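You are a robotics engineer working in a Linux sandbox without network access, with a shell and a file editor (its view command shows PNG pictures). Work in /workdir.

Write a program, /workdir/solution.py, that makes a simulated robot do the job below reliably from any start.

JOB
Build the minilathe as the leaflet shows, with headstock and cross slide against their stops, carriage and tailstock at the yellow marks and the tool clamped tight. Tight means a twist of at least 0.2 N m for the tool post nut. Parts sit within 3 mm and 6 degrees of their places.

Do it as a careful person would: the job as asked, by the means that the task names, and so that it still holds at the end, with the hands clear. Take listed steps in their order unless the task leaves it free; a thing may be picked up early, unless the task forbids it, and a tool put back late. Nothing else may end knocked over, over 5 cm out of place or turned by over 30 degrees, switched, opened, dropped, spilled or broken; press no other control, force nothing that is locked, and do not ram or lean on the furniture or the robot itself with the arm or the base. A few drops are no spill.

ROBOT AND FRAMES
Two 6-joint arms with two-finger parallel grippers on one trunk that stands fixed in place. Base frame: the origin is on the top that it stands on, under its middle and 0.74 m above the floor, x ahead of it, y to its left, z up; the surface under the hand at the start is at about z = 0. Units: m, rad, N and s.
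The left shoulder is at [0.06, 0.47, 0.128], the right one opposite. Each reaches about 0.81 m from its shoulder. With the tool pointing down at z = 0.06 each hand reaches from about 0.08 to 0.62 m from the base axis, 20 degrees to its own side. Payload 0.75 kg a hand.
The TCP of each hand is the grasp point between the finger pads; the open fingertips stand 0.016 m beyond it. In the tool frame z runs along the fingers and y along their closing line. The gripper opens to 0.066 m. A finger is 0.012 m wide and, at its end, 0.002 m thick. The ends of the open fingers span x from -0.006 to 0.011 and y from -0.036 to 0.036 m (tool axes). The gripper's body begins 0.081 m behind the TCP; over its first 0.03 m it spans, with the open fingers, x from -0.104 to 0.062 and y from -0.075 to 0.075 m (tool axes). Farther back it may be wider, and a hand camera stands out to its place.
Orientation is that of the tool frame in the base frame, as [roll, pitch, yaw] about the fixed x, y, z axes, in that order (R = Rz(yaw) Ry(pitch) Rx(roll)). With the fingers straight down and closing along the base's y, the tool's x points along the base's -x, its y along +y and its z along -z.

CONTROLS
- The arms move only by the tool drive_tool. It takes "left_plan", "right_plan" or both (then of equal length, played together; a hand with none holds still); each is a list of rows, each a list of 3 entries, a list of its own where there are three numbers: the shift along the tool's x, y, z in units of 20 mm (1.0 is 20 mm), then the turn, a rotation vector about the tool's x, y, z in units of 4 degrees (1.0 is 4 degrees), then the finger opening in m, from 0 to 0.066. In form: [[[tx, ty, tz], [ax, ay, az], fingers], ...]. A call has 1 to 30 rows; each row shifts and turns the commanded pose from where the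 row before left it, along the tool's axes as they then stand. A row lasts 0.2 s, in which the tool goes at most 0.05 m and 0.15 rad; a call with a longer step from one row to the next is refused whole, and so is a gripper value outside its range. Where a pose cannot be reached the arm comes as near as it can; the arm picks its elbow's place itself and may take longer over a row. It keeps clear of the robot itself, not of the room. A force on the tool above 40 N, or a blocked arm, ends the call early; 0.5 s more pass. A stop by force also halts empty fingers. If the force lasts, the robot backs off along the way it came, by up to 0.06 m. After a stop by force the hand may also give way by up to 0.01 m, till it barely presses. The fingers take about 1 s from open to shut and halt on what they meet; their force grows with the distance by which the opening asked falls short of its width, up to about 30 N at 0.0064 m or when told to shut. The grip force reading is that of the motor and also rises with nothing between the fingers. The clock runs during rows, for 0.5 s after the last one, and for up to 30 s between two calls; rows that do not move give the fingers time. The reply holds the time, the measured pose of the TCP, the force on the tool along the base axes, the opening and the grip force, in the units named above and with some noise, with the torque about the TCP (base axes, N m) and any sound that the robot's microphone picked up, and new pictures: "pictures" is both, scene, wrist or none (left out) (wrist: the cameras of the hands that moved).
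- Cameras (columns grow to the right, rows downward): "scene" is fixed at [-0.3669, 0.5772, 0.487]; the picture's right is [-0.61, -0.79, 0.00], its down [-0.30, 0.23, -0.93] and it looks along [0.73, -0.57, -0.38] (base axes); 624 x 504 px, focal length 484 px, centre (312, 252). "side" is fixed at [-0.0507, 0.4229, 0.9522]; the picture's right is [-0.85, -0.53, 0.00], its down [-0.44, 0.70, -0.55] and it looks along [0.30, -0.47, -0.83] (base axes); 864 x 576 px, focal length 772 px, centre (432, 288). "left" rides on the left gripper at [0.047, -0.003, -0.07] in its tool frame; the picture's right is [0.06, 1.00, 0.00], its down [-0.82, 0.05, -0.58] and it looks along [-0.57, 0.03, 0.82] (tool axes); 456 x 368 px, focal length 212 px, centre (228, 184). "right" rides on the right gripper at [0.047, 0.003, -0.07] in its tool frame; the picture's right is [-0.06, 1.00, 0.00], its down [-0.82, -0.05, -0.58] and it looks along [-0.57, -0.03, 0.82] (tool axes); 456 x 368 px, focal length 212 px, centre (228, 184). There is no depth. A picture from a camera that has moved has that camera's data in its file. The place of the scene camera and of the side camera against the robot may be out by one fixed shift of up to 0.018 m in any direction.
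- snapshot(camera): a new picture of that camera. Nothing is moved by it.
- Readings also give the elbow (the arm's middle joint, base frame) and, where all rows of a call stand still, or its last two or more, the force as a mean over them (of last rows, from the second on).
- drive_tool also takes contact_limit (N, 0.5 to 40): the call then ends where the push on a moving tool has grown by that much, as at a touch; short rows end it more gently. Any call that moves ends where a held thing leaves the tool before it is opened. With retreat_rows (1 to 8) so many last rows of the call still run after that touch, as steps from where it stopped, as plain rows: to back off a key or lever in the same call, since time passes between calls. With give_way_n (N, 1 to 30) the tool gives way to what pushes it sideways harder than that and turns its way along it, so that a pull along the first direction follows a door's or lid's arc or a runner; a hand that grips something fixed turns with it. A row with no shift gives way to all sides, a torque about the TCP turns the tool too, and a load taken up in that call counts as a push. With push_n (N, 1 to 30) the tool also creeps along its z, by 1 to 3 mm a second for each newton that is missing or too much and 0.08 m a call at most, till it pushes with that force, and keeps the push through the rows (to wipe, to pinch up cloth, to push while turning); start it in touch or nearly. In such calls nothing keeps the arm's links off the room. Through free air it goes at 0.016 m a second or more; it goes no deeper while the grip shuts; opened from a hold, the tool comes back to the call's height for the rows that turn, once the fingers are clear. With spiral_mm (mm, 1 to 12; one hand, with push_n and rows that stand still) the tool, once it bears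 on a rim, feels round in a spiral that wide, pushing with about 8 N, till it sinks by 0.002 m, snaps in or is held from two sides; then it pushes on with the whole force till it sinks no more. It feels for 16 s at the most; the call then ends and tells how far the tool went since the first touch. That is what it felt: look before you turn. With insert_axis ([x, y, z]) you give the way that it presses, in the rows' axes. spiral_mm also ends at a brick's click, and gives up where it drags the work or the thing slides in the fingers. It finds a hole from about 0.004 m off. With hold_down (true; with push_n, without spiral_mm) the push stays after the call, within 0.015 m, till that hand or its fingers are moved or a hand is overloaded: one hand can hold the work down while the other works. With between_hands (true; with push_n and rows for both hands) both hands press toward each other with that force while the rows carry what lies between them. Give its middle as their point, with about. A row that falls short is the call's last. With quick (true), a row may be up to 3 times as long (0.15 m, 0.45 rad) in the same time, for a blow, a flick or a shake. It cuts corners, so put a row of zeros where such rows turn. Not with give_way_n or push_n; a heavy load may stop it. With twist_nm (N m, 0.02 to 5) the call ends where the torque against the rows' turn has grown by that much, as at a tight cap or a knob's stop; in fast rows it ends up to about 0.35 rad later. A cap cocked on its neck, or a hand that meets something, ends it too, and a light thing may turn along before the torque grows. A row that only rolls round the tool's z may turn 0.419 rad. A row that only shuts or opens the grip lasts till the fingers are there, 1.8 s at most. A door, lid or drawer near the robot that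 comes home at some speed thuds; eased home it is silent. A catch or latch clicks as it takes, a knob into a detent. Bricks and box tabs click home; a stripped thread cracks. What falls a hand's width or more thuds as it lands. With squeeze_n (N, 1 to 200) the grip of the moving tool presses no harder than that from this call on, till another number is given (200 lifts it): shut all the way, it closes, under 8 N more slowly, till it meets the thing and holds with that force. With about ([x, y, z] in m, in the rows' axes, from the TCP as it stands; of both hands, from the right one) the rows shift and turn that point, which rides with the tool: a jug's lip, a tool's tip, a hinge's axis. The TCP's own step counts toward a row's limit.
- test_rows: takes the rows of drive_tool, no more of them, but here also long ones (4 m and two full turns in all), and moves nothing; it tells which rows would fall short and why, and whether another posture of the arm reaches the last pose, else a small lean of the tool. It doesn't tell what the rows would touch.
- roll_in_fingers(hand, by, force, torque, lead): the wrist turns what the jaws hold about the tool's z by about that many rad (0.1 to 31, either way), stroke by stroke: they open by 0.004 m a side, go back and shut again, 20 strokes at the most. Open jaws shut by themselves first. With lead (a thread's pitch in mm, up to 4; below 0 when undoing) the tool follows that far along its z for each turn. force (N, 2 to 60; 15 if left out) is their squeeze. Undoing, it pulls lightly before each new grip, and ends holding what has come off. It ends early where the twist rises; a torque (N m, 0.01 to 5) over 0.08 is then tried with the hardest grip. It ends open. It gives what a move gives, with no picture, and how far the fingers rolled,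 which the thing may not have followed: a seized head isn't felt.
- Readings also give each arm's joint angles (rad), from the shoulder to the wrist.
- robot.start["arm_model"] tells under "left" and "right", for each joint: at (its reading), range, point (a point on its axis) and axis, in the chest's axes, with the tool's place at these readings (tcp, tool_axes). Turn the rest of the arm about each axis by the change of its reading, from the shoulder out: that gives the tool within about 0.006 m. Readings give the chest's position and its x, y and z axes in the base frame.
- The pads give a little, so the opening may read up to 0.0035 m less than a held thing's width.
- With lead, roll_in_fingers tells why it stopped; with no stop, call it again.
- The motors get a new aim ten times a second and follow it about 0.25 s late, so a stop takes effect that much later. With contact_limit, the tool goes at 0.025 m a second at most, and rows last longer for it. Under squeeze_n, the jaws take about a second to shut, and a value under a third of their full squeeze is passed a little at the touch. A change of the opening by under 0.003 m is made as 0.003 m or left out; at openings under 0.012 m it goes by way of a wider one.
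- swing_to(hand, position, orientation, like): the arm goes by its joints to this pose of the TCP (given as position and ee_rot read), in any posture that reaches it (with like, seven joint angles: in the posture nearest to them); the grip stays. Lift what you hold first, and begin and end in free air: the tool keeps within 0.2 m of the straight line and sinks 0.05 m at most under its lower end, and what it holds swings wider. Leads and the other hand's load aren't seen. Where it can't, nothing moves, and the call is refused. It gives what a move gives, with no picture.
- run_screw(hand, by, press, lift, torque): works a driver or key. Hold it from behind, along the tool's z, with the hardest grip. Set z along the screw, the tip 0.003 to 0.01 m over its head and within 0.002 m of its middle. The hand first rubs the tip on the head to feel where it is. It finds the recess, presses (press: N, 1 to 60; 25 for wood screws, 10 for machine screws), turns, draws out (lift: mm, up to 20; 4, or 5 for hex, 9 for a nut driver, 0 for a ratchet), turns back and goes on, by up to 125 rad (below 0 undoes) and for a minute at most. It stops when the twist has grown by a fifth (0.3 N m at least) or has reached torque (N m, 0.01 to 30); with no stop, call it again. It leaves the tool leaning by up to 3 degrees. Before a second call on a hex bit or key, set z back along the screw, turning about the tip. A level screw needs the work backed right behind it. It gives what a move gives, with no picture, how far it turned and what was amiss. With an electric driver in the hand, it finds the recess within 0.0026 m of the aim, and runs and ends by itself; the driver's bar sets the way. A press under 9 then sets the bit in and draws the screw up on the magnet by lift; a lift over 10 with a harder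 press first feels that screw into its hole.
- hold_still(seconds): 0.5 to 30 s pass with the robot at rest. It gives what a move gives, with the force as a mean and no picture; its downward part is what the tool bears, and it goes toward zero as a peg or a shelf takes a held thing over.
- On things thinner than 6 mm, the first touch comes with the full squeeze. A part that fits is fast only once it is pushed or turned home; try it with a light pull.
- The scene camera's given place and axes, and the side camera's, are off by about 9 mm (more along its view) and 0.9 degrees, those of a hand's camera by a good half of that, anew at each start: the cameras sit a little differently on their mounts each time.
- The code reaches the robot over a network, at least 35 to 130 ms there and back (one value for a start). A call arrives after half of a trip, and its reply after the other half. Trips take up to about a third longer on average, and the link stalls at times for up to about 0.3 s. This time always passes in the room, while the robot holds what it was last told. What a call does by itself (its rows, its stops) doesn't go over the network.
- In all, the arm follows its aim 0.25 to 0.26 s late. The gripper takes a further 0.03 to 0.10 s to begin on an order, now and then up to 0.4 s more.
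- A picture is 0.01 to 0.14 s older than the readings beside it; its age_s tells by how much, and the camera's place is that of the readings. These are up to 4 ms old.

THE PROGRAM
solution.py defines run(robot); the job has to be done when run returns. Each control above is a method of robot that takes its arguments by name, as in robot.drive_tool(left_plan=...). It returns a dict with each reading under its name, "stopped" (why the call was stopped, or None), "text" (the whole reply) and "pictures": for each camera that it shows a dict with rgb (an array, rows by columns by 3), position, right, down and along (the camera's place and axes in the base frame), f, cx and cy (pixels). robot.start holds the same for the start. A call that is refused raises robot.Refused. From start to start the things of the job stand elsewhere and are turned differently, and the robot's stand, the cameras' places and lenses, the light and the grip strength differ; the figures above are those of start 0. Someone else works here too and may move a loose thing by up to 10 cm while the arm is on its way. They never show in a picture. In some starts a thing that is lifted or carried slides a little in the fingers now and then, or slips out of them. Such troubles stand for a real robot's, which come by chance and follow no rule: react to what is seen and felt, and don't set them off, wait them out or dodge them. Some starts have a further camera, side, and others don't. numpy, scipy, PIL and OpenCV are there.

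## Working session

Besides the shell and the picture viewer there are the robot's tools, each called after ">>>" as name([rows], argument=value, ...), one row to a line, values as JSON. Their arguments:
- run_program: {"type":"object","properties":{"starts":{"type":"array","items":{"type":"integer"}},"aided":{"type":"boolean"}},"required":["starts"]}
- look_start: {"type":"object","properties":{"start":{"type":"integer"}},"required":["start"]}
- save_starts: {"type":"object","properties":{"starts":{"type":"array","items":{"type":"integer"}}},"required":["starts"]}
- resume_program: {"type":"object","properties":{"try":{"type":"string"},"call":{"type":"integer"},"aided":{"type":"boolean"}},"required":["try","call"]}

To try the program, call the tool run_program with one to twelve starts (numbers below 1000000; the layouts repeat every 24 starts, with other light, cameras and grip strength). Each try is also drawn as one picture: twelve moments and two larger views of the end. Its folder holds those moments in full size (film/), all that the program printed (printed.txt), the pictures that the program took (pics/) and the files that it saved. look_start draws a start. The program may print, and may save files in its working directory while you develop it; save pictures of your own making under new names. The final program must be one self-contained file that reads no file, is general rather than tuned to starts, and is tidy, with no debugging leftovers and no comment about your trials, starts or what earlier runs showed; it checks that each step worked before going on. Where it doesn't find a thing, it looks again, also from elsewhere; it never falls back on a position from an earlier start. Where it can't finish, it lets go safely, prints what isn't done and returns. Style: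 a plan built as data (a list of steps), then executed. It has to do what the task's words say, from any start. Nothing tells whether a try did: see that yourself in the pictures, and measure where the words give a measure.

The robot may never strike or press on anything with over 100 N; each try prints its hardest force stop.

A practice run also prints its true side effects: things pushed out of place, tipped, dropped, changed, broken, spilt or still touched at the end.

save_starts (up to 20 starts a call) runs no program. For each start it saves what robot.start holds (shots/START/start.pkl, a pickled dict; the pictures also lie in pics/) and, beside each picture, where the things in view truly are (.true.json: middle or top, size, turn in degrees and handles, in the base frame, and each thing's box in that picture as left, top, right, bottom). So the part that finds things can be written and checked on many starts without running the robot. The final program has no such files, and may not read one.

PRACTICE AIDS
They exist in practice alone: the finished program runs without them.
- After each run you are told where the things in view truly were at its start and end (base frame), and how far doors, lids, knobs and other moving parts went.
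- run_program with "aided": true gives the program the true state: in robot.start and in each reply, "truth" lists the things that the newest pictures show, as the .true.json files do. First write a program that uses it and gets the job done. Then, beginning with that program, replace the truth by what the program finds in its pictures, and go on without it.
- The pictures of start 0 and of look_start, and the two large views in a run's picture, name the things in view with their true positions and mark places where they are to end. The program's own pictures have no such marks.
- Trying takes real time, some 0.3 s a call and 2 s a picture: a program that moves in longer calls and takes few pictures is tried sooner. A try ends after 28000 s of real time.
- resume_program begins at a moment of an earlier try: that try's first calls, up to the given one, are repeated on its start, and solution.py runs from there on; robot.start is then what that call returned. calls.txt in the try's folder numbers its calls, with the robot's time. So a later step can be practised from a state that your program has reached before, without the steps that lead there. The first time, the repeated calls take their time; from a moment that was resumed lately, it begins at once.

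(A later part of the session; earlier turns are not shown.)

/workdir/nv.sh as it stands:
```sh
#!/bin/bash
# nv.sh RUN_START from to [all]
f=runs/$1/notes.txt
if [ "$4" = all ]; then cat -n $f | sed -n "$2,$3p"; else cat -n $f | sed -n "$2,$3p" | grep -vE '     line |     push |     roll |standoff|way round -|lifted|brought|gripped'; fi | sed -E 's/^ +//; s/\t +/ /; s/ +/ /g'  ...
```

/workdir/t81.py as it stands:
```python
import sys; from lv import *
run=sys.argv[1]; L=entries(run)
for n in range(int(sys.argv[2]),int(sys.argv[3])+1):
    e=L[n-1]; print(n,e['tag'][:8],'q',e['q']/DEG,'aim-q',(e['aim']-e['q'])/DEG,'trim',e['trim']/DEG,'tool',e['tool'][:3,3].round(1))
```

```bash
cd /workdir && cat src/h_plan.py
```

```text
from src.g_world import *  # dev


# ---------------------------------------------------------------- keeping clear

def skin(solids, spacing):
    """Points spread over the surfaces of solids."""
    points = []
    for solid in solids:
        first, second = np.split(solid.corners, 2)
        for ring in np.linspace(first, second, int(norm(second - first).max() / spacing) + 2):
            for a, b in zip(ring, np.roll(ring, 1, 0)):
                points += list(np.linspace(a, b, int(norm(b - a) / spacing) + 1, endpoint=False))
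        points += [(corner + end.mean(0)) / 2 for end in (first, second) for corner in end]
    points = np.array(points)
    return points[np.unique(np.rint(points / (0.2 * spacing)), axis=0, return_index=True)[1]]


FINGER_SKIN, HAND_SKIN = skin(fingers(0.02)[:4], 10), skin(HAND + fingers(OPEN)[4:], 26)
FINGER_CORNERS, HAND_CORNERS = Shape(*fingers(0.02)[:4]).corners, Shape(*HAND).corners
BLADE_SWEEP = skin([taper("finger", "z", (-30, 16), ((-16, 18), (side * 0.01, side * 4)), ((-1.4, 8.3), (side * 0.01, side * 2)))
                    for side in SIDES], 4)
AMPLE = 30.0


@cache
def part_skin(shape):
    return skin(shape.solids, 12)


def opened(points, opening):
    """Points on the shut fingers, at an opening."""
    return points + np.outer(np.sign(points[:, 1]), Y) * opening / 2


def hand_skin(opening):
    """Points on the hand in the tool's frame, and the margin that each one keeps."""
    tips = opened(FINGER_SKIN, opening)
    return np.r_[tips, HAND_SKIN], np.r_[(FINGERTIP[2] - tips[:, 2]) / 30, np.full(len(HAND_SKIN), 5)]


def room(things, points, margins=0.0, table=True):
    """For each set of points: the least gap between balls round them and the things, up to AMPLE."""
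    flat, margins = points.reshape(-1, 3), np.broadcast_to(margins, points.shape[:-1]).ravel()
    bottom = flat[:, 2] - margins
    least = np.minimum(bottom, AMPLE) if table else np.full(len(flat), AMPLE)
    low, high = flat.min(0) - margins.max() - AMPLE, flat.max(0) + margins.max() + AMPLE
    for thing in things:
        T = thing.T
        corners = apply(T, thing.shape.corners)
        first, last = corners.min(0), corners.max(0)
        if np.all((last > low) & (first < high)):
            near = np.flatnonzero(bottom < last[2] + AMPLE)
            near = near[np.maximum(first - flat[near], flat[near] - last).max(1) - margins[near] < least[near]]
            least[near] = np.minimum(least[near], thing.shape.distance(apply(inv(T), flat[near])) - margins[near])
    return least.reshape(points.shape[:-1]).min(-1)


def arm_room(arm, q, opening, things, held=None):
    """The least gap between the things and an arm, with what it holds, in each of several postures."""
    _, joints, axes = arm.frames(q)
    shoulder, elbow, wrist = np.moveaxis(joints[:, 1:4], 1, 0)
    bend = shoulder + (rot(-UPPER_ARM[0] / UPPER_ARM[2] * axes[:, 1]) @ (elbow - shoulder)[..., None])[..., 0]
    links = np.moveaxis(np.r_[np.linspace(shoulder, bend, 7)[4:], np.linspace(elbow, wrist, 8)], 0, 1)
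    points, margins = hand_skin(opening)
    if held:
        points = np.r_[points, apply(arm.eye() @ held.local, part_skin(held.shape))]
        margins = np.pad(margins, (0, len(points) - len(margins)))
    things = things + [Thing("robot", OWN_FOOT, shift(*arm.shoulder[:2]))]
    return room(things, np.concatenate([links, apply(arm.tool(q), points)], 1), np.r_[np.linspace(52, 40, 11), margins])


def duration(arm, first, second):
    """Roughly how many rows an arm takes from one posture to another."""
    change = np.abs(second - first)
    return np.maximum(norm(change * (450, 450, 350, 150, 200, 0)) / 42, norm(change) / 0.14)


def top_pace(q):
    """The share of the full speed at which a nearly stretched arm doesn't take its own friction for a force on the tool."""
    return np.clip((q[..., 2] / DEG - 30) / 42, 0.25, 1)


def route(arm, goal, things, held=None):
    """Closely spaced postures that lead an arm clear of the things to a goal, and the room at each; or None."""
    start, tight = arm.q, np.inf
    between = np.array([start, (start + goal) / 2, goal])
    raised = arm.solve(moved(arm.tool(between)[:, None], np.outer((25, 60, 120, 200), Z))).reshape(-1, 6)
    leant = (between[:, None] + np.array([(0, -15, 0, 0, 0, 0), (0, -20, -15, 0, 25, 0)]) * DEG).reshape(-1, 6)
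    for scattered in (0, 40):
        tried = np.linspace(start, goal, scattered) + RANDOM.normal(size=(scattered, 6)) * 20 * DEG - np.array([0, 15, 0, 0, 0, 0]) * DEG
        nodes = np.r_[raised[np.isfinite(raised[:, 0])], leant, tried, [arm.parked]]
        nodes = np.r_[[start, goal], np.clip(nodes, JOINT_LOW, JOINT_HIGH)]
        gaps = arm_room(arm, nodes, arm.fingers, things, held)
        tight = min(4, gaps[:2].min() - 1)
        nodes = nodes[(gaps > 10) | (np.arange(len(nodes)) < 2)]
        costs, legs = duration(arm, nodes[:, None], nodes) + 1, {}
        for _ in range(150):
            lengths, before = shortest_path(costs, indices=0, return_predecessors=True)
            if not np.isfinite(lengths[1]):
                break
            pairs = [(before[1], 1)]
            while pairs[0][0]:
                pairs.insert(0, (before[pairs[0][0]], pairs[0][0]))
            fresh = [pair for pair in pairs if pair not in legs]
            if not fresh:
                return tuple(np.concatenate(part) for part in zip(*map(legs.get, pairs)))
            for i, j in fresh:
                postures = np.linspace(nodes[i], nodes[j], int(2 * costs[i, j]) + 1)[1:]
                gaps = arm_room(arm, postures, arm.fingers, things, held)
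                legs[i, j] = postures, gaps
                low = np.maximum(100 - arm.frames(postures)[0][:, 2, 3], 0)
                risks = ((AMPLE - gaps) / 12) ** 2 + (low / 40) ** 2 + 1 / top_pace(postures) - 1
                costs[i, j] += risks.sum() if gaps.min() > tight else np.inf
    return None


def viewpoint(arm, spot, distance, things, earlier):
    """A posture from which the camera has a good view of a spot between the fingers, unlike earlier views; or None."""
    leans = [turn(rot(Z * way * DEG) @ X, tilt) for tilt in (18, 36) for way in range(0, 360, 45)] + [shift()]
    tools = pose(spot) @ np.array(leans)[:, None] @ turn(Z, np.arange(0, 360, 30)) @ turn(Y, 180) @ shift(5, 0, -distance)
    q = arm.solve(tools.reshape(-1, 4, 4))
    q = q[np.isfinite(q[:, 0])]
    eyes = arm.camera(q)[:, :3, 3]
    sights = unit(eyes - spot)
    novelty = np.min([norm(sights - unit(eye - spot)) for eye in earlier] + [np.full(len(q), 1.3)], 0)
    costs = strain(q) + duration(arm, arm.q, q) / 25 - 6 * novelty + 4 * np.abs(sights[:, 2] - 0.7)
    around, others = spot + 15 * VIEWS[::15], [thing for thing in things if norm(thing.middle - spot) > 20]
    best, least = None, np.inf
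    for n in np.argsort(costs)[:200]:
        if costs[n] < least:
            hidden = (cast(others, eyes[n], unit(around - eyes[n]))[0] < norm(around - eyes[n]) - 30).mean()
            if hidden < 0.75 and costs[n] + 8 * hidden < least and arm_room(arm, q[n:n + 1], OPEN, things)[0] > 14:
                best, least = q[n], costs[n] + 8 * hidden
    return best


# ---------------------------------------------------------------- choosing grips

STAND_OFF, LIFT, PICK_GAP, RELEASE_GAP, LEAST_ROOM, THIN, REGRIP_COST = 40, 30, 5, 3, 0.4, 16, 6
PAD_MIDDLE = 2.5


@dataclass(eq=False)
class Grip:
    """The tool's pose in a part's frame."""
    T: np.ndarray
    width: float
    cost: float = 0


@dataclass
class Place:
    """The poses through which a held part comes to rest, or backwards, through which it's taken away.

    The gap is the room for each finger as it comes or goes. A thin part that lies askew is twisted into the last pose as
    the fingers shut.
    """
    path: np.ndarray
    gap: float
    cost: float = 0
    kind: str = "rest"
    short: float = 0
    askew: Thing = None


def pinched(name, axis, width, middle, depth, cost):
    """The grips all round a closing line that don't touch the part elsewhere, nor on the way to it."""
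    other = np.roll(axis, 1)
    poses = (pose(middle, np.array([np.c_[np.cross(side * axis, other), side * axis, other] for side in SIDES]))[:, None]
             @ turn(Y, np.arange(0, 360, 15)) @ shift(-PAD_MIDDLE * (name != "nut"), 0, depth - FINGERTIP[2])).reshape(-1, 4, 4)
    opening, part = width + 2 * RELEASE_GAP, [Thing(name, SHAPES[name], shift())]
    points, margins = hand_skin(opening)
    poses = poses[room(part, apply(poses, points), margins, table=False) > 0.5]
    return [Grip(T, width, cost) for T in poses if room(part, apply(T, opened(BLADE_SWEEP, opening)), table=False) > 0.5]


@cache
def grips(name):
    """All the good ways to grip a part."""
    return [grip for rank, (axis, width, middle, depths) in enumerate(PINCHES[name]) for depth in depths
            for grip in pinched(name, axis, width, middle, depth, rank + 0.7 * (depth < depths[0]))]


@cache
def odd_grips(name):
    """Shallower grips, and grips away from the middle of the faces."""
    shape, found = SHAPES[name], []
    for rank, (axis, width, middle, depths) in enumerate(PINCHES[name]):
        asides = [] if shape.round else [by * np.roll(axis, n) for by in (-20, -9, 9, 20) for n in (1, 2)]
        for aside, less in [(0 * X, 2), (0 * X, 4)] + [(aside, 0) for aside in asides] + [(aside, 3) for aside in asides]:
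            if shape.distance(middle + 1.2 * aside + np.outer(SIDES, axis) * (width / 2 - 1.2)).max() < 0.3 or not aside.any():
                found += pinched(name, axis, width, middle + aside, depths[-1] - less, rank + 2 + less / 3 + norm(aside) / 10)
    return found


def symmetries(name, flips=False):
    """The turns that leave a part as it is."""
    shape = SHAPES[name]
    turns = turn(Z, np.arange(0, 360, 15 if shape.round else 180 if name == "stop" else 360))
    return np.r_[turns, turns @ pose(2 * shape.centre) @ turn(X, 180)] if flips and name == "ring" else turns


def from_above(T, height=LIFT):
    return moved(T, np.outer((height, height / 3, 0), Z))


def pick_places(part):
    """The ways to take up a loose part: as it lies, or twisting it a little."""
    T = moved(part.T, Z * max(-apply(part.T, part.shape.corners)[:, 2].min(), 0))
    places = [Place(from_above(T @ twin), PICK_GAP) for twin in symmetries(part.name, flips=True)]
    for degrees in (-36, -18, 18, 36) * any(width < THIN for _, width, *_ in PINCHES[part.name]) * (not part.shape.round):
        twisted = pose(part.middle) @ turn(Z, degrees) @ pose(-part.middle) @ T
        places.append(Place(from_above(twisted), 2.5 * PICK_GAP, 5 + abs(degrees) / 8, askew=Thing(part.name, part.shape, T)))
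    return places


def rests(part, things, ups, avoided=()):
    """Places where a part can be set down on the free table with one of some axes up, well away from avoided things."""
    places, spots = [], np.c_[even_points(260) * (440, 760) + (90, -440), np.full(260, 6)]
    free = np.minimum(clearance(things, spots, table=False), clearance(avoided, spots, table=False) - 60)
    for rank, up in enumerate(ups):
        T = pose(R=Rotation.align_vectors(Z, up)[0].as_matrix()) @ pose(-part.shape.centre)
        corners = apply(T, part.shape.corners)
        spare = free - norm(corners[:, :2]).max()
        chosen = np.flatnonzero(spare > 10)[:60]
        for n, yaw in product(chosen, np.arange(0, 360, 30)):
            rest = shift(*spots[n, :2], -corners[:, 2].min()) @ turn(Z, yaw + 7 * n) @ T
            places.append(Place(from_above(rest), PICK_GAP, 0.7 * rank + 8 / spare[n]))
    return places


def strain(q):
    """A cost for joints near the ends of their ranges."""
    return 2 * np.exp(-np.minimum(q - JOINT_LOW, JOINT_HIGH - q) / (7 * DEG)).sum(-1)


def rough_costs(arms, places, choices):
    """For each place, and each arm with each grip: a lower bound of the cost of holding the part there."""
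    tools = np.array([place.path[-1] for place in places])[:, None] @ np.array([grip.T for grip in choices])
    corners = np.array([np.r_[HAND_CORNERS, opened(FINGER_CORNERS, grip.width + 2 * RELEASE_GAP)] for grip in choices])
    lowest = np.concatenate([np.einsum("pgi,gci->pgc", some[..., 2, :3], corners, optimize=True).min(-1)
                             for some in np.array_split(tools, len(tools) // 100 + 1)]) + tools[..., 2, 3]
    costs = np.full((len(arms),) + lowest.shape, np.inf)
    for arm, cost in zip(arms, costs):
        stretch = norm(apply(tools, -WRIST_TO_TCP * Z) - arm.shoulder) / (norm(UPPER_ARM) + FOREARM)
        near = (lowest > 0.5) & (stretch < 1)
        cost[near] = (np.nan_to_num(strain(arm.solve(tools[near], exact=False)), nan=np.inf)
                      + 3.5 * (1 + tools[near][:, 2, 2]) + 2 * stretch[near] ** 6)
    return np.hstack(costs + [grip.cost for grip in choices]) + [[place.cost] for place in places]


def hand_way(arm, grip, place, things):
    """The postures in which an arm holds a part along a place's path, and the least room on that and on the way out."""
    tools, count = place.path @ grip.T, len(place.path)
    q = arm.solve(np.r_[tools, tools[-1] @ pose(np.outer((0, 0.2, 0.5, 1), -STAND_OFF * Z))])
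    unfit = (place.kind == "screw" and tools[-1, 2, 2] > -0.995) or (place.askew and grip.width > THIN)
    if unfit or not np.abs(np.diff(q, axis=0)).max() < 25 * DEG:
        return q, 0
    least = arm_room(arm, q[count:], min(grip.width + 2 * place.gap, OPEN), things + [place.askew] * bool(place.askew)).min()
    return q, min(least, arm_room(arm, q[:count], grip.width, things).min()) if least > LEAST_ROOM else 0


def fitting(arms, places, choices, things, count=1):
    """The first few pairs of an arm and one of some grips, cheapest first, that have room at one of the places."""
    if not choices:
        return []
    costs, holds, found = rough_costs(arms, places, choices), list(product(arms, choices)), []
    order = np.argsort(costs, axis=None)[:np.isfinite(costs).sum()]
    for row, column in zip(*np.unravel_index(order[::len(order) // 1500 + 1], costs.shape)):
        if len(found) < count and holds[column] not in found and hand_way(*holds[column], places[row], things)[1] > LEAST_ROOM:
            found.append(holds[column])
    return found


def in_the_way(things, points, margin):
    return [thing for thing in things if room([thing], points, table=False).min() < margin]


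def blur(arm, grip, part, things, picture):
    """How far a gripped part's origin could be off without the hand's camera showing it, in pictures like a given one."""
    view = copy(picture)
    view.arm, view.width, view.usable, view.T = arm, grip.width, picture.usable.copy(), part.T @ grip.T @ arm.eye()
    view.mask_fingers()
    edges, steps = Edges(view, part, [part] + [thing for thing in things if view.may_show(thing)], 0), play_in_hand(grip.T)
    points, _, slopes = edges.now()
    J = gradients(part.T, points, slopes) @ steps
    return np.sqrt(np.trace(steps[:3] @ np.linalg.solve(np.eye(6) + J.T * edges.trust @ J / np.hypot(1, edges.length / 50), steps[:3].T)))


def further_cost(arm, grip, place, part, things, picture):
    """What a place costs beyond the rough cost: for tight room, strain, a poor view and likeness to failed tries."""
    q, least = hand_way(arm, grip, place, things)
    if least <= LEAST_ROOM:
        return np.inf
    seen = blur(arm, grip, Thing(part.name, part.shape, place.path[-1]), things, picture)
    failed = sum(4 * np.exp(-norm(gap(tool, place.path[-1] @ grip.T) / six(40, 25)) ** 2) for tool in part.failed_tries)
    return (strain(q).max() - strain(q[len(place.path) - 1]) + 4 / least + failed
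            + (1 if place.kind == "rest" else 4) * max(seen - 0.25, 0))


def cheapest(picks, seats, stops):
    """Rows and columns of the cheapest way from a pick to a seat in cost tables, with up to three stops to change grip."""
    values = [seats.min(0)]
    for _ in range(3 if len(stops) else 0):
        onward = (stops + values[-1]).min(1)[:, None]
        values.append(np.minimum(values[0], REGRIP_COST + (stops + onward).min(0)))
    totals = picks.min(0) + values[-1]
    column = totals.argmin()
    chain = [(picks[:, column].argmin(), column)]
    while values.pop()[column] < seats[:, column].min():
        onward = stops + values[-1]
        row = (stops[:, column] + onward.min(1)).argmin()
        chain += [(len(picks) + len(seats) + row, column), (len(picks) + len(seats) + row, onward[row].argmin())]
        column = chain[-1][1]
    return chain + [(len(picks) + seats[:, column].argmin(), column)], totals.min()


@dataclass
class Move:
    """One arm takes a part at one place and brings it to another."""
    arm: Arm
    grip: Grip
    source: Place
    target: Place
    cost: float


def plan_move(arms, part, sources, targets, things, picture, holding=None):
    """The first move of the cheapest way to bring a part to one of the targets, or None. Holding is an arm and its grip."""
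    if not targets:
        return None
    choices = grips(part.name) + ([holding[1]] if holding else [])
    for places in (targets,) if holding else (sources, targets):
        if len(fitting(arms, places, choices, things, 2)) < 2:
            choices = choices + [grip for _, grip in fitting(arms, places, odd_grips(part.name), things, 12)]
    places, ends = sources + targets, [len(sources), len(sources) + len(targets)]
    costs, checked, best = rough_costs(arms, places, choices), set(), None
    holds = list(product(arms, choices))
    if holding:
        costs[:ends[0]] = np.inf
        costs[0, holds.index(holding)] = 0
        checked.add((0, holds.index(holding)))
    for ups in ([], RESTS[part.name][:1], RESTS[part.name][1:]):
        more = rests(part, things, ups) if sources[0].kind != "slot" else []
        if more:
            rough = rough_costs(arms, more, choices)
            useful = np.flatnonzero(np.isfinite(rough).any(1))
            places, costs = places + [more[row] for row in useful], np.r_[costs, rough[useful]]
        for patience in np.arange(0.3, 25, 0.03):
            chain, bound = cheapest(*np.split(costs, ends))
            if bound == np.inf or (best and best.cost < bound + patience):
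                break
            for row, column in chain:
                if (row, column) not in checked and bound < np.inf:
                    extra = further_cost(*holds[column], places[row], part, things, picture)
                    costs[row, column], bound = costs[row, column] + extra, bound + extra
                    checked.add((row, column))
            if bound < (best.cost if best else np.inf):
                best = Move(*holds[chain[0][1]], places[chain[0][0]], places[chain[1][0]], bound)
        STATS.append(round(patience / .03))  # dev
        if best and best.cost < REGRIP_COST * (4 if ups else 2):
            break
    return best


STATS = []  # dev
```

View /workdir/v/a.png

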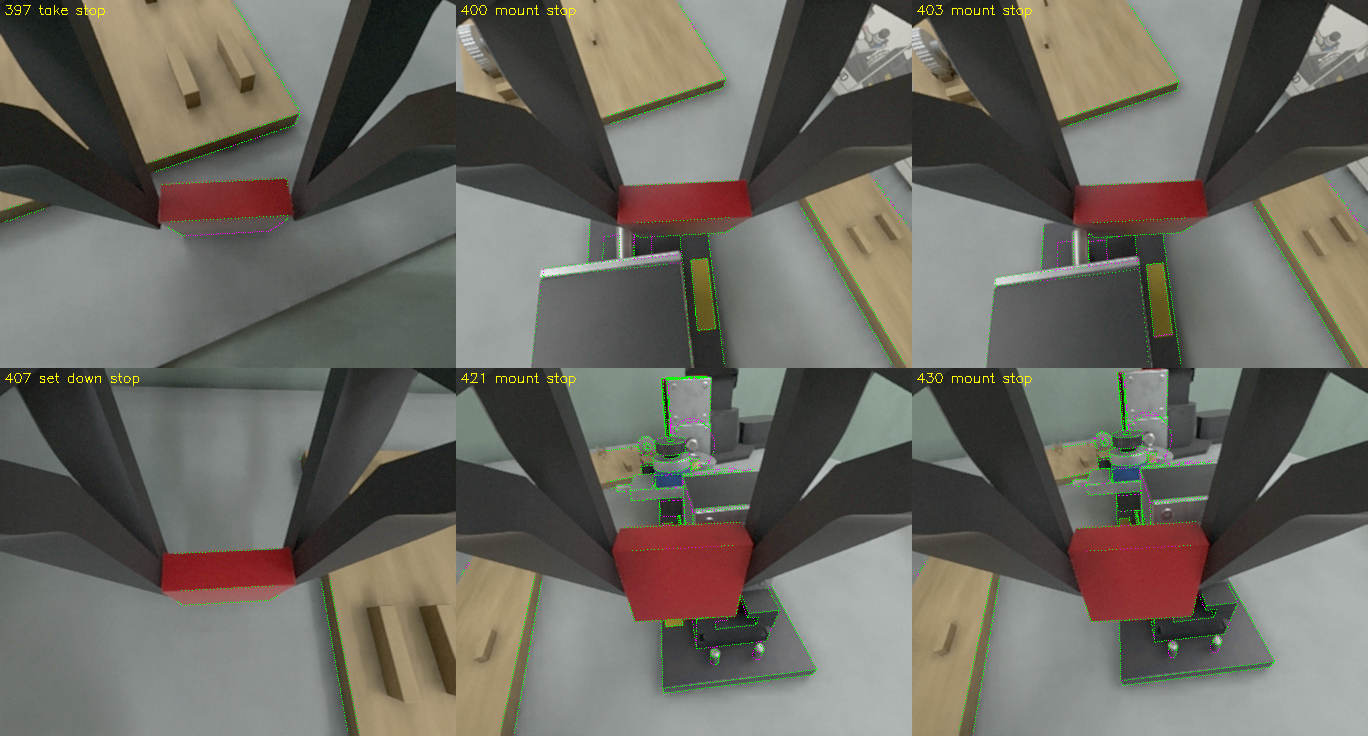

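```bash
cd /workdir && grep -n "TRUNK\|OWN_FOOT\|ARM_FOOT\|^HAND\|^ROOM" src/*.py | cut -c1-220; sed -n '/^HAND/,/^$/p' src/b_parts.py; python3 t81.py 033_start1014 398 436 | cut -c1-200; sed -n '629,634p;658,680p' runs/033_start1014/calls.txt | cut -c1-150
```

```text
src/b_parts.py:133:ROOM = Shape(box("wall", (-1100, 60), (-60, 0), (0, 900)), box("wall", (0, 60), (0, 1700), (0, 900)),
src/b_parts.py:136:ARM_FOOT = Shape(rod("unknown", "z", (0, 22), 108), rod("unknown", "z", (22, 150), 62), box("unknown", (-200, -40), 60, (0, 70)))
src/b_parts.py:137:OWN_FOOT = Shape(rod("unknown", "z", (0, 80), 120), rod("unknown", "z", (80, 120), (120, 62)), rod("unknown", "z", (120, 175), 62))
src/b_parts.py:138:TRUNK = Shape(rod("unknown", "z", (0, 125), 54), taper("unknown", "z", (125, 900), (30, 30), ((-290, -230), 30)))
src/b_parts.py:152:HAND = [box("finger", (-28, 22), 75, (-111, -79)), box("finger", (-104, -58), 23, (-140, -88)),
src/h_plan.py:69:    things = things + [Thing("robot", OWN_FOOT, shift(*arm.shoulder[:2]))]
src/j_rig.py:222:        for shape, T in [(TRUNK, shift())] + [(ARM_FOOT, shift(*arm.shoulder[:2])) for arm in self.arms]:
HAND = [box("finger", (-28, 22), 75, (-111, -79)), box("finger", (-104, -58), 23, (-140, -88)),
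        box("finger", (-62, -20), 18, (-135, -105)), box("finger", (20, 62), 11, (-92, -68)), box("finger", 28, 28, (-200, -106))]
398 take sto q [-11.66   4.56 125.02 -20.87  53.58 -74.  ] aim-q [ 0.12 -1.62 -0.32 -0.01  0.84 -0.12] trim [ 0.07  0.48  0.13 -0.14 -0.47 -0.07] tool [ 356.7 -584.9   36.9]
399 take sto q [-11.63   0.96 122.84 -19.66  58.89 -76.37] aim-q [-0.02 -1.66 -1.19  0.14  1.16 -0.22] trim [ 0.05  0.47  0.16 -0.14 -0.64  0.09] tool [ 356.5 -584.8   65.7]
400 mount st q [ 63.25  42.78  50.38  -5.   102.26  -9.99] aim-q [ 2.68  0.19 -1.76  1.1   0.8   1.11] trim [ 0.04  0.34  0.18 -0.11 -0.57  0.04] tool [294.1 -32.2  98.8]
401 mount st q [ 63.28  42.9   50.17  -4.97 102.27  -9.67] aim-q [ 3.04  0.02 -1.33  0.86  0.17  1.11] trim [-0.21  0.13  0.35 -0.35 -0.59 -0.2 ] tool [294.3 -31.5  98.7]
402 mount st q [ 63.31  42.88  50.24  -5.12 101.68  -9.3 ] aim-q [ 3.48  0.27 -1.48  1.06  0.62  1.15] trim [-0.61 -0.07  0.39 -0.54 -0.42 -0.48] tool [295.  -30.2  98.3]
403 mount st q [ 63.33  42.97  50.12  -5.19 101.75  -8.98] aim-q [ 3.87  0.42 -1.43  1.23  0.7   1.04] trim [-1.01 -0.28  0.47 -0.74 -0.49 -0.67] tool [295.  -30.   98.3]
404 mount st q [67.87 44.31 52.91 -3.73 98.4  -7.9 ] aim-q [-0.24 -0.24 -0.73 -0.12  0.55  0.22] trim [-1.41 -0.47  0.5  -0.92 -0.52 -0.74] tool [254.8 -11.2  71.5]
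405 mount st q [67.3  43.76 52.99 -4.42 98.4  -8.47] aim-q [-0.34 -1.63 -1.46  0.09  0.77 -0.12] trim [-1.01 -0.32  0.51 -0.52 -0.53 -0.45] tool [261.4 -13.9  75.9]
406 mount st q [ 66.81  43.16  51.25  -4.37 101.12  -9.2 ] aim-q [-0.24 -1.46 -2.61 -0.16  1.42  0.17] trim [-0.61 -0.39  0.53 -0.39 -0.56 -0.3 ] tool [264.6 -17.6  91.2]
407 set down q [-2.22 19.16 96.87 13.68 67.8  76.77] aim-q [-0.08 -0.66  0.    0.22  0.1   0.38] trim [-0.24 -0.36  0.68 -0.16 -0.61 -0.24] tool [ 480.1 -437.5   65.7]
408 set down q [-2.29 20.51 98.29 14.1  65.42 75.82] aim-q [-0.13 -0.89  0.14  0.23 -0.07  0.1 ] trim [-0.19 -0.16  0.46 -0.14 -0.5  -0.23] tool [ 478.8 -437.5   49.3]
409 set down q [-2.32 20.53 99.63 14.37 63.49 75.18] aim-q [-0.16 -1.85 -0.24  0.1   0.25  0.37] trim [-0.12  0.18  0.16 -0.11 -0.29 -0.26] tool [ 477.5 -437.6   43. ]
410 set down q [-2.34 21.06 99.86 14.39 63.   75.42] aim-q [-0.19 -0.76 -0.27 -0.09  0.36  0.55] trim [-0.06  0.2   0.12 -0.05 -0.29 -0.38] tool [ 477.1 -437.8   38.3]
411 set down q [-2.42 21.22 99.91 14.57 62.88 74.99] aim-q [-0.1  -0.46  0.02 -0.2  -0.3   0.37] trim [-0.06  0.2   0.12 -0.05 -0.29 -0.38] tool [ 477.1 -437.9   37.1]
412 set down q [ -2.43  21.16 100.03  14.6   62.68  75.02] aim-q [-0.09 -0.29 -0.02 -0.21 -0.31  0.68] trim [-0.06  0.2   0.12 -0.05 -0.29 -0.38] tool [ 477.1 -437.9   37.1]
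413 set down q [-3.76 18.03 96.86 13.8  69.01 75.6 ] aim-q [-0.09 -1.83 -1.3  -0.2   0.69  0.7 ] trim [-0.05  0.25  0.29  0.07 -0.46 -0.37] tool [ 478.1 -447.5   74.8]
414 take sto q [ 15.15  19.26  96.32 -19.83  70.19 107.79] aim-q [-0.27 -0.44 -1.1  -0.22  0.65 -0.12] trim [-0.05  0.22  0.32  0.1  -0.46 -0.37] tool [ 474.8 -418.6   70.5]
415 take sto q [ 13.87  18.78  96.53 -18.3   69.09 105.82] aim-q [-0.28 -1.88 -0.42  0.08  0.53 -0.21] trim [ 0.07  0.23  0.32  0.07 -0.48 -0.2 ] tool [ 477.2 -422.3   71.5]
416 take sto q [ 12.81  20.03  98.46 -18.29  65.62 105.71] aim-q [-0.13 -0.39 -0.42  0.02  0.54 -0.02] trim [ 0.1   0.26  0.29 -0.03 -0.51 -0.12] tool [ 477.2 -428.7   52.9]
417 take sto q [ 12.49  21.36  99.73 -18.6   63.3  106.41] aim-q [-0.23 -0.55 -0.55 -0.13  0.62  0.03] trim [ 0.05  0.24  0.28 -0.07 -0.53 -0.14] tool [ 476.3 -431.1   37.4]
418 take sto q [ 12.28  21.57 100.19 -18.7   62.25 106.29] aim-q [-0.22 -0.27 -0.66 -0.23  0.81 -0.24] trim [ 0.07  0.29  0.34 -0.08 -0.58 -0.02] tool [ 477.  -432.3   33.6]
419 take sto q [ 12.35  18.97  98.3  -18.28  66.7  104.63] aim-q [-0.22 -1.79 -1.49  0.08  1.06 -0.27] trim [ 0.07  0.21  0.41 -0.05 -0.68  0.01] tool [ 476.1 -432.7   61.5]
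420 mount st q [ 59.8   41.37  53.96  -6.03 100.94 166.91] aim-q [ 6.14  0.5  -1.94  1.83  0.26  3.95] trim [ 0.06  0.16  0.39 -0.09 -0.6   0.02] tool [318.6 -55.4  94.5]
421 mount st q [ 63.03  41.68  53.97  -5.78 100.02 170.12] aim-q [ 3.22 -0.03 -1.41  1.46  0.2   0.9 ] trim [-0.19 -0.09  0.56 -0.34 -0.46 -0.23] tool [295.6 -38.9  91.1]
422 mount st q [ 63.    41.36  54.56  -5.79  99.32 170.13] aim-q [ 3.83  0.13 -0.87  1.49  0.34  0.89] trim [-0.59 -0.17  0.56 -0.74 -0.32 -0.41] tool [295.9 -38.6  90.8]
423 mount st q [ 63.    41.28  54.67  -5.78  99.17 170.13] aim-q [ 4.34  0.21 -1.45  1.55  0.27  0.88] trim [-0.99 -0.28  0.61 -1.04 -0.3  -0.52] tool [296.  -38.5  90.8]
424 mount st q [ 62.99  40.27  56.63  -5.89  96.64 169.22] aim-q [ 4.81  1.94 -0.09  1.7  -0.54  1.96] trim [-1.39 -0.38  0.6  -1.24 -0.25 -0.59] tool [297.1 -37.2  88.9]
425 mount st q [ 62.98  40.28  56.73  -5.9   96.3  169.19] aim-q [ 5.26  2.3   0.15  1.78 -0.56  2.34] trim [-1.79 -0.78  0.32 -1.43  0.09 -0.99] tool [297.5 -36.7  88.2]
426 mount st q [ 62.97  41.16  55.33  -5.92  97.78 169.9 ] aim-q [ 5.74  1.13 -1.31  1.8   1.01  1.77] trim [-2.19 -1.18  0.05 -1.57  0.31 -1.39] tool [297.6 -36.9  88. ]
427 mount st q [ 63.03  41.26  55.14  -6.03  98.   170.28] aim-q [ 6.09  1.1  -1.24  1.93  1.14  1.24] trim [-2.57 -1.28  0.21 -1.65 -0.08 -1.45] tool [297.4 -36.9  88.1]
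428 mount st q [ 63.04  41.69  54.45  -6.03  98.78 170.51] aim-q [ 6.37  0.74 -0.64  1.93  0.62  0.82] trim [-2.82 -1.31  0.25 -1.72 -0.29 -1.45] tool [297.3 -37.1  88.1]
429 mount st q [ 63.11  41.05  55.4   -6.09  98.12 171.09] aim-q [ 6.51 -0.51 -0.64  2.02  1.24  0.05] trim [-3.   -1.21  0.06 -1.8  -0.34 -1.28] tool [296.7 -37.8  88.6]
430 mount st q [ 63.17  41.55  54.62  -6.2   98.77 170.22] aim-q [ 6.48  0.76 -0.54  2.21  0.79  0.49] trim [-3.   -1.35  0.22 -1.89 -0.61 -0.88] tool [296.7 -37.2  88.3]
431 mount st q [ 63.24  41.57  54.58  -6.28  98.9  170.63] aim-q [ 6.43 -1.24  0.62  2.34  0.38 -0.17] trim [-3.   -1.12 -0.2  -2.   -0.5  -0.64] tool [296.4 -37.3  88.6]
432 mount st q [ 63.21  41.11  55.31  -6.2   98.23 170.92] aim-q [ 6.48 -0.99  0.32  2.39  0.8  -0.71] trim [-3.   -1.   -0.45 -2.14 -0.42 -0.4 ] tool [296.4 -37.7  88.8]
433 mount st q [ 63.19  41.23  55.12  -6.19  98.38 170.53] aim-q [ 6.52  0.6  -0.05  2.45  0.84 -0.72] trim [-3.   -1.02 -0.47 -2.24 -0.54 -0.03] tool [296.4 -37.5  88.7]
434 mount st q [ 63.17  41.46  54.75  -6.1   98.78 170.52] aim-q [ 6.56 -0.54  0.8   2.38  0.47 -0.96] trim [-3.   -0.98 -0.61 -2.32 -0.57  0.19] tool [296.4 -37.6  88.6]
435 set down q [ 59.43  41.05  61.97   7.38  66.81 -29.27] aim-q [-0.15 -2.18  0.09  0.05 -0.1  -0.05] trim [-1.57 -0.63 -0.4  -1.17 -0.19  0.18] tool [327.   38.   54.8]
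436 set down q [ 59.08  42.13  63.09   6.72  64.79 -29.26] aim-q [-0.09 -0.89  0.47  0.03 -0.64  0.02] trim [-1.17 -0.36 -0.39 -0.77 -0.09  0.21] tool [332.5  35.4  38.9]
629 1523.1 s drive_tool
630 1530.8 s drive_tool
631 1531.6 s drive_tool
632 1533.3 s drive_tool
633 1534.9 s drive_tool
634 1536.6 s drive_tool
658 1585.4 s drive_tool
659 1591.8 s drive_tool
660 1594.8 s drive_tool
661 1596.8 s drive_tool
662 1598.8 s drive_tool
663 1601.1 s drive_tool
664 1603.3 s drive_tool
665 1605.3 s drive_tool
666 1606.6 s drive_tool
667 1611.3 s drive_tool
668 1613.3 s drive_tool
669 1615.4 s drive_tool
670 1617.5 s drive_tool
671 1619.5 s drive_tool
672 1620.3 s drive_tool
673 1627.6 s drive_tool
674 1628.5 s swing_to
675 1629.5 s drive_tool
676 1631.5 s drive_tool
677 1633.6 s drive_tool
678 1635.8 s drive_tool
679 1638.0 s drive_tool
680 1638.8 s drive_tool
```

```bash
cd /workdir && W=150 ./nv.sh 033_start1014 1 215 | cut -c1-150 | grep -v "standoff\|lifted\|gripped" | head -120
```

```text
1 132 c34 p28 missing ['headstock', 'motor', 'carriage', 'slide', 'post', 'ring', 'nut', 'tailstock', 'stop']
2 132 c34 p28 rough [[('post', 1252, 0.86)], [('carriage', 2303, 0.8)], [('motor', 2938, 0.89), ('headstock', 731, 0.7), ('tailstock', 625, 0.58)], [(
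3 191 c39 p31 way round slide 3 -inf
4 191 c39 p31 close slide [226.95 56.8 25.24] 3 [('slide', 3945, 0.9)]
5 210 c43 p34 way round motor 3 -104.1
6 210 c43 p34 close motor [381.8 160.84 31.76] 3 [('motor', 5136, 0.88), ('headstock', 995, 0.59), ('tailstock', 952, 0.52)]
7 246 c49 p37 way round stop 3 -37.2
8 246 c49 p37 close stop [ 352.23 -589.43 18.03] 3 [('stop', 2986, 0.81)]
9 265 c53 p40 way round tailstock 3 -30.5
10 265 c53 p40 close tailstock [ 456.85 -554.86 29.93] 3 [('tailstock', 5224, 0.75), ('headstock', 2119, 0.32), ('motor', 1579, 0.35)]
11 284 c56 p43 way round headstock 3 -28.7
12 284 c56 p43 close headstock [ 433.36 -419.39 36.19] 3 [('headstock', 5564, 0.77), ('motor', 1720, 0.47), ('tailstock', 3812, 0.48)]
13 304 c59 p46 way round carriage 3 -118.5
14 304 c59 p46 close carriage [ 251.65 -398.69 28.57] 3 [('carriage', 5175, 0.74)]
15 332 c64 p49 way round nut 3 -59.7
16 332 c64 p49 close nut [ 454.03 -339.37 4.3 ] 3 [('nut', 1705, 0.8)]
17 352 c68 p52 way round ring 3 -inf
18 352 c68 p52 close ring [ 447.26 -274.66 2.97] 3 [('ring', 1551, 0.8)]
19 374 c72 p55 way round post 3 -118.4
20 374 c72 p55 close post [355.4 -17.35 6.2 ] 3 [('post', 2968, 0.88)]
21 374 c72 p55 STEP headstock
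22 374 c72 p55 STEP headstock
23 374 c72 p55 plan headstock right cost 2.1 stop 0 w 45 tilt 1 0
27 396 c80 p60 plan headstock right cost 1.4 stop 0 w 46 tilt 2 0
44 438 c102 p78 released 1.1 [-0.09 0.03 0.3 ] 0.4 0.85/281 home [0. 0. 0.]
45 438 c102 p78 STEP gear
46 438 c102 p78 plan gear left cost 16.4 rest 0 w 42 tilt 1 0
50 465 c113 p85 plan gear left cost 14.7 rest 0 w 41 tilt 1 0
52 480 c118 p90 down [-0.15 0.46 -2.8 0.31 -0.11 -0.03]
53 485 c122 p91 lies [-0.57 0.76 -2.6 0.69 -0.13 -0.14] 0.82/75
54 485 c122 p91 STEP gear
55 485 c122 p91 plan gear right cost 5.6 shaft 0 w 42 tilt 31 33
59 509 c133 p98 plan gear right cost 2.9 shaft 0 w 41 tilt 31 34
71 539 c149 p110 released 0.5 [ 0.04 -0.01 -0.1 ] 0.5 0.75/70 home [-0.32 -1.09 -0. ]
72 539 c149 p110 STEP chuck
73 539 c149 p110 plan chuck right cost 7.0 shaft 0 w 47 tilt 32 34
77 555 c156 p115 plan chuck right cost 2.3 shaft 0 w 48 tilt 32 33
88 589 c172 p127 released 0.1 [ 0.02 -0. -0.12] 0.4 0.87/88 home [-0.4 -1.38 -0. ]
89 589 c172 p127 STEP motor
90 589 c172 p127 plan motor right cost 7.5 drop 0 w 44 tilt 45 44
94 607 c182 p134 plan motor right cost 3.8 drop 0 w 44 tilt 45 45
96 620 c185 p136 top [ 1.36 -0.76 1.59 -0.54 -0.46 0.05] 0.92/354 0.00/0
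104 631 c193 p144 steered [-0.28 -0.96 -0. ]
105 632 c194 p145 steered [-0.28 -0.96 -0. ]
106 634 c195 p146 steered [-0.3 -1.04 -0. ]
107 635 c196 p147 steered [-0.26 -0.9 -0. ]
108 645 c201 p149 released -0.6 [-0.09 -0. -0. ] 0.5 0.93/290 home [-0.4 -1.38 -0. ]
109 645 c201 p149 STEP guard
110 645 c201 p149 plan guard left cost 16.0 rest 0 w 54 tilt 45 45
114 668 c210 p154 plan guard left cost 14.5 rest 0 w 54 tilt 45 45
116 683 c216 p159 down [-0.47 -0.68 1.72 -0.09 0.02 0.09]
117 689 c220 p160 lies [-0.46 -0.52 0.02 -0.17 0.02 -0.09] 0.97/291
118 689 c220 p160 STEP guard
119 689 c220 p160 plan guard right cost 3.5 drop 0 w 54 tilt 15 15
123 711 c229 p165 plan guard right cost 2.6 drop 0 w 54 tilt 15 14
125 722 c231 p167 top [ 0.83 -0.15 -0.52 0.16 -0.11 0.19] 0.90/145 0.85/106
134 741 c244 p177 released -0.2 [0.03 0.04 0. ] 0.3 0.95/142 home [0. 0. 0.]
135 741 c244 p177 STEP carriage
136 741 c244 p177 plan carriage right cost 9.9 mark 31.80000000000001 w 44 tilt 0 0
140 758 c252 p182 plan carriage right cost 9.7 mark 31.80000000000001 w 44 tilt 0 0
152 791 c268 p194 released 33.9 [-0.42 0.12 0.06] 0.2 0.78/277 home [0. 0. 0.]
153 791 c268 p194 STEP carriage
154 791 c268 p194 plan carriage right cost 4.9 mark 0 w 44 tilt 45 45
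157 803 c274 p198 plan carriage right cost 2.5 mark 0 w 44 tilt 45 45
163 820 c283 p204 released 14.8 [ 0.6 -0.18 -0.05] 1.4 0.67/188 home [0. 0. 0.]
164 820 c283 p204 STEP carriage
165 820 c283 p204 plan carriage right cost 4.9 mark 0 w 44 tilt 45 45
168 834 c291 p210 plan carriage right cost 2.6 mark 0 w 44 tilt 45 45
173 849 c299 p215 released 13.5 [ 0.34 -0.1 -0.09] 0.5 0.68/190 home [0. 0. 0.]
174 849 c299 p215 STEP carriage
175 849 c299 p215 plan carriage right cost 4.7 mark 0 w 44 tilt 45 45
178 863 c308 p222 plan carriage right cost 2.3 mark 0 w 44 tilt 45 45
181 871 c314 p225 released 1.3 [ 0.15 -0.04 -0.03] 0.2 0.67/177 home [0. 0. 0.]
182 871 c314 p225 STEP carriage
183 883 c317 p227 inspected 2 carri 1.3/0.2/0.2 
184 -> carri 1.6/0.1/0.4 []
185 883 c317 p227 plan carriage right cost 4.7 mark 0 w 44 tilt 45 45
187 900 c323 p231 off 0 [ 0.22 -2.32 -4.57 0.69 0.17 -0.01]
188	carriage: the fingers don't get round the carriage
189 902 c324 p232 STEP slide
190 902 c324 p232 plan slide right cost 5.4 stop 0 w 35 tilt 1 0
194 926 c335 p239 plan slide right cost 2.4 stop 0 w 36 tilt 1 0
207 958 c352 p252 released 1.0 [0.01 0.04 0.15] 0.3 0.90/188 home [-0.05 -0.18 -0. ]
208 958 c352 p252 STEP post
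209 958 c352 p252 plan post right cost 7.2 drop 0 w 30 tilt 0 0
213 975 c360 p257 plan post right cost 8.4 drop 0 w 30 tilt 1 0
```

```bash
cd /workdir && sed -n '153,189p' runs/033_start1014/notes.txt | cut -c1-170; python3 lv.py 033_start1014 177 183 194 196 199 202 204 207 213 215 220 227 -S 0.75 -c 4; cat src/i_steps.py | sed -n 60,181p
```

```text
   791 c268 p194 STEP carriage
   791 c268 p194  plan carriage right cost 4.9 mark 0 w 44   tilt 45 45
   797 c270 p195   standoff right [ 0.52  1.12  0.46  0.27 -0.21  0.09] 0.67/193
   803 c274 p198   gripped [ 0.29  0.15  1.14  0.08 -0.15  0.47] 0.61/195 width 43.9 43.7
   803 c274 p198  plan carriage right cost 2.5 mark 0 w 44   tilt 45 45
   805 c275 p199     push 33.8 -> 12.5 [-0.41  0.12  0.63] 1.3 0 bias [-0.16  0.05  0.49] onto [-0.07 -0.01 -0.  ] 0.64/195 0.76/388
   806 c276 p200     push 12.5 -> 12.6 [-0.25  0.07  0.54] 1.7 1 bias [-0.2   0.06  0.51] onto [-0.05 -0.   -0.  ] 0.64/196 0.74/400
   809 c277 p201     push 2.5 -> 12.4 [ 0.3  -0.09  0.84] 0.3 2 bias [ 0.   -0.    0.64] onto [-0.07 -0.01 -0.  ] 0.64/197 0.74/392
   812 c278 p202     push 2.5 -> 12.3 [ 0.33 -0.1   0.88] 0.4 3 bias [ 0.13 -0.04  0.74] onto [-0.12 -0.02 -0.  ] 0.64/200 0.74/391
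   815 c279 p203     push 2.5 -> 12.1 [ 0.54 -0.16  0.86] 0.4 4 bias [ 0.3  -0.09  0.79] onto [-0.13 -0.01 -0.  ] 0.65/200 0.74/397
   820 c283 p204   released 14.8 [ 0.6  -0.18 -0.05] 1.4 0.67/188 home [0. 0. 0.]
   820 c283 p204 STEP carriage
   820 c283 p204  plan carriage right cost 4.9 mark 0 w 44   tilt 45 45
   825 c285 p205   standoff right [-0.41  0.11 -2.57  0.03  0.63 -0.04] 0.67/197
   834 c291 p210   gripped [ 0.13 -0.18  1.1  -0.04 -0.26  0.44] 0.67/206 width 43.9 43.7
   834 c291 p210  plan carriage right cost 2.6 mark 0 w 44   tilt 45 45
   835 c292 p211     push 14.8 -> 11.6 [ 0.17 -0.05  0.71] 1.0 1 bias [ 0.07 -0.02  0.52] onto [-0.01 -0.01 -0.  ] 0.64/199 0.76/395
   838 c293 p212     push 2.5 -> 11.7 [ 0.45 -0.13  0.82] 0.3 2 bias [ 0.22 -0.06  0.64] onto [-0.03  0.02 -0.  ] 0.63/197 0.75/402
   841 c294 p213     push 2.5 -> 11.6 [ 0.47 -0.14  0.89] 0.4 3 bias [ 0.32 -0.09  0.74] onto [-0.11  0.02 -0.  ] 0.64/199 0.76/401
   843 c295 p214     push 2.5 -> 11.6 [ 0.55 -0.16  0.9 ] 0.4 4 bias [ 0.41 -0.12  0.81] onto [-0.1   0.05 -0.  ] 0.64/197 0.75/404
   849 c299 p215   released 13.5 [ 0.34 -0.1  -0.09] 0.5 0.68/190 home [0. 0. 0.]
   849 c299 p215 STEP carriage
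   849 c299 p215  plan carriage right cost 4.7 mark 0 w 44   tilt 45 45
   853 c301 p216   standoff right [-1.18 -1.68 -2.45 -0.02  0.33  0.29] 0.64/202
   863 c308 p222   gripped [ 0.89  1.25 -0.5  -0.08  0.33  0.07] 0.63/200 width 43.9 43.7
   863 c308 p222  plan carriage right cost 2.3 mark 0 w 44   tilt 45 45
   865 c309 p223     push 12.2 -> 0.8 [-0.1   0.03  0.95] 0.5 0 bias [-0.04  0.01  0.62] onto [0.04 0.05 0.  ] 0.64/195 0.75/353
   866 c310 p224     push 0.8 -> 0.9 [ 0.2  -0.06  0.81] 0.4 1 bias [ 0.06 -0.02  0.7 ] onto [-0.02  0.14  0.  ] 0.65/196 0.75/357
   871 c314 p225   released 1.3 [ 0.15 -0.04 -0.03] 0.2 0.67/177 home [0. 0. 0.]
   871 c314 p225 STEP carriage
   883 c317 p227   inspected 2 carri 1.3/0.2/0.2 
             -> carri 1.6/0.1/0.4 []
   883 c317 p227  plan carriage right cost 4.7 mark 0 w 44   tilt 45 45
   896 c320 p228   standoff right [ 1.31 -1.09 -0.04  0.35  0.11  0.09] 0.63/186
   900 c323 p231   off 0 [ 0.22 -2.32 -4.57  0.69  0.17 -0.01]
carriage: the fingers don't get round the carriage
   902 c324 p232 STEP slide
        return -40 < short < self.depth - by and norm(aside) < 4 and angle < 12 * DEG


PLAN = [
    Step("headstock", "bed", shift(-99.3, 0, 44), -X, 260, "stop"),
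    Step("gear", "headstock", shift(-25.8, 0, SPINDLE_HEIGHT) @ turn(Y, -90), X, 14.3, "shaft", backed=False),
    Step("chuck", "headstock", shift(25, 0, SPINDLE_HEIGHT) @ turn(Y, 90), -X, 14.8, "shaft"),
    Step("motor", "headstock", shift(0, 0, 55.9), -Z, 9.5, "drop", handle=True),
    Step("guard", "bed", shift(-136.8, 0, 10.1), -Z, 11.7, "drop", approach=(-32, 0, 12), covers="gear"),
    Step("carriage", "bed", shift(6, 0, 44.1), -X, 151.8, "mark"),
    Step("slide", "carriage", shift(0, -13.8, 15.9), Y, 75.6, "stop"),
    Step("post", "slide", shift(0, -12, 9.9), -Z, 29.6, "drop"),
    Step("tool", "post", shift(-9.9, -2, 3.9), -Z, 4.8, "drop", covers="post"),
    Step("ring", "post", shift(0, 0, 11.9), -Z, 17.7, "drop", covers="tool"),
    Step("nut", "ring", shift(0, 0, 7.8), -Z, 9.9, "screw", covers="ring", handle=True),
    Step("tailstock", "bed", shift(96, 0, 44.1), -X, 61.7, "mark", leeway=3.3),
    Step("centre", "tailstock", shift(7, 0, SPINDLE_HEIGHT) @ turn(Y, -90), X, 28.8, "shaft", backed=False),
    Step("stop", "bed", shift(144.3, 0, 10.1), -Z, 11.7, "drop"),
    Step("wheel", "slide", shift(0, -49.9, 4.7) @ turn(X, 90), Y, 14.8, "shaft"),
    Step("wheel", "tailstock", shift(22, 0, SPINDLE_HEIGHT) @ turn(Y, 90), -X, 14.4, "shaft", backed=False),
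]
LINE_UP = 5


def mounting(thing):
    """The step that has put a thing on what carries it; None if it's loose or held."""
    onto = thing.carrier.name if thing.carrier else None
    return next((step for step in PLAN if (step.part, step.onto) == (thing.name, onto)), None)


def slides(thing):
    return bool(mounting(thing)) and mounting(thing).slides


def is_possible(thing):
    """Whether a thing's pose isn't one beyond a seat that would have stopped it."""
    step = mounting(thing)
    return not step or step.kind == "mark" or step.errors(thing, thing.carrier)[0] > -2


def way_home(thing):
    """The shift that would bring a mounted thing to its place, by its own slot and those of the parts that carry it."""
    total = np.zeros(3)
    for link in filter(slides, thing.chain):
        step = mounting(link)
        short = step.errors(link, link.carrier)[0]
        total += link.carrier.T[:3, :3] @ step.way * (max(short, 0) if step.kind == "stop" else short)
    return total


def seat_places(step, onto, start=None):
    """The ways onto a seat: all the way in, or in a slot also part way, from outside or from a distance in the slot."""
    first = step.depth + LINE_UP if start is None else start
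    ends = [0]
    if step.slides:
        ends += [end for end in np.arange(step.depth - 50, 10, -35) if end < first - 20]
    places = []
    for end in ends:
        distances = np.linspace(first, end, int(abs(first - end) / 25) + 2)
        path = onto.T @ moved(step.seat, -np.outer(distances, step.way))
        if start is None:
            path = np.r_[moved(path[0], np.outer((1, 0.65, 0.3), onto.T[:3, :3] @ step.approach)), path]
        cost = (REGRIP_COST + end / 50) * (end > 0)
        places += [Place(path @ twin, RELEASE_GAP, cost, step.kind, end) for twin in symmetries(step.part)]
    return places


def rehearsal(T):
    """Each step, with the thing that its part goes onto and all that stands built by then, for a bed at a pose."""
    built = [Thing("bed", SHAPES["bed"], T)]
    for step in PLAN:
        yield step, next(thing for thing in built if thing.name == step.onto), built
        built = built + [Thing(step.part, SHAPES[step.part], next(thing.T for thing in built if thing.name == step.onto) @ step.seat)]


def buildable(arms, T, things):
    """Whether every part can be brought to its seat on a bed at a pose; those at the ends are tried first."""
    stages = sorted(rehearsal(T), key=lambda stage: -norm((stage[1].T @ stage[0].seat - T)[:2, 3]))
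    return all(fitting(arms, [place for place in seat_places(step, onto) if not place.short], grips(step.part), things + built)
               for step, onto, built in stages)


# ---------------------------------------------------------------- dragging the bed

DRAG_STRIDE, BED_PIVOT = 15, 125
BED_OUTLINE = skin([box("black", 155.7, 44.8, (4, 8))], 14)


def dragged(T, at, by):
    """The bed's pose after its point at a distance along it has been shifted; its other end trails."""
    point = apply(T, at * X) + by
    along = unit(point - apply(T, -np.sign(at) * BED_PIVOT * X)) * np.sign(at)
    return pose(point, np.c_[along, np.cross(Z, along), Z]) @ shift(-at)


def awkwardness(arms, T):
    """For a bed at a pose: by how many degrees an arm's waist would be overturned to hold a hand above either end."""
    ends = apply(T, np.outer(SIDES, 165 * X))[:, None, :2] - [arm.shoulder[:2] for arm in arms]
    waists = np.abs(np.arctan2(ends[..., 1], ends[..., 0])) / DEG + np.maximum(np.abs(norm(ends) - 410) - 190, 0)
    return np.maximum(waists.min(1) - 70, 0).max()


def plan_drag(arms, bed, fixed, loose):
    """The easiest drag after which the lathe can be built, and the loose things that are in its way; or None."""
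    options, least = [], min(room(fixed, apply(bed.T, BED_OUTLINE), table=False) - 1, 10)
    for at, angle in product((-100, -60, 60, 110), range(-100, 101, 10)):
        way, path = turn(Z, angle)[:3, 0] * np.sign(at) * DRAG_STRIDE, [bed.T]
        for _ in range(19):
            path = path + [dragged(path[-1], at, path[-1][:3, :3] @ way)]
            if room(fixed, apply(path[-1], BED_OUTLINE), table=False) < least:
                break
            if awkwardness(arms, path[-1]) < 13:
                blockers = in_the_way(loose, apply(np.array(path), BED_OUTLINE), 15)
                options.append((len(path) + 4 * len(blockers) + awkwardness(arms, path[-1]), at, np.array(path), blockers))
    for cost, at, path, blockers in sorted(options, key=lambda option: option[0])[:100]:
        things = fixed + [thing for thing in loose if thing not in blockers]
        there, back = Place(path, PICK_GAP), Place(path[::-1], PICK_GAP)
        holds = fitting(arms, [there], pinched("bed", Y, 45.6, (at, 0, 32), 9, 0), things, 4)
        holds = [hold for hold in holds if hand_way(*hold, back, things)[1] > 2]
        if holds and buildable(arms, path[-1], fixed):
            return Move(*holds[0], back, there, cost), blockers
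    return None
```

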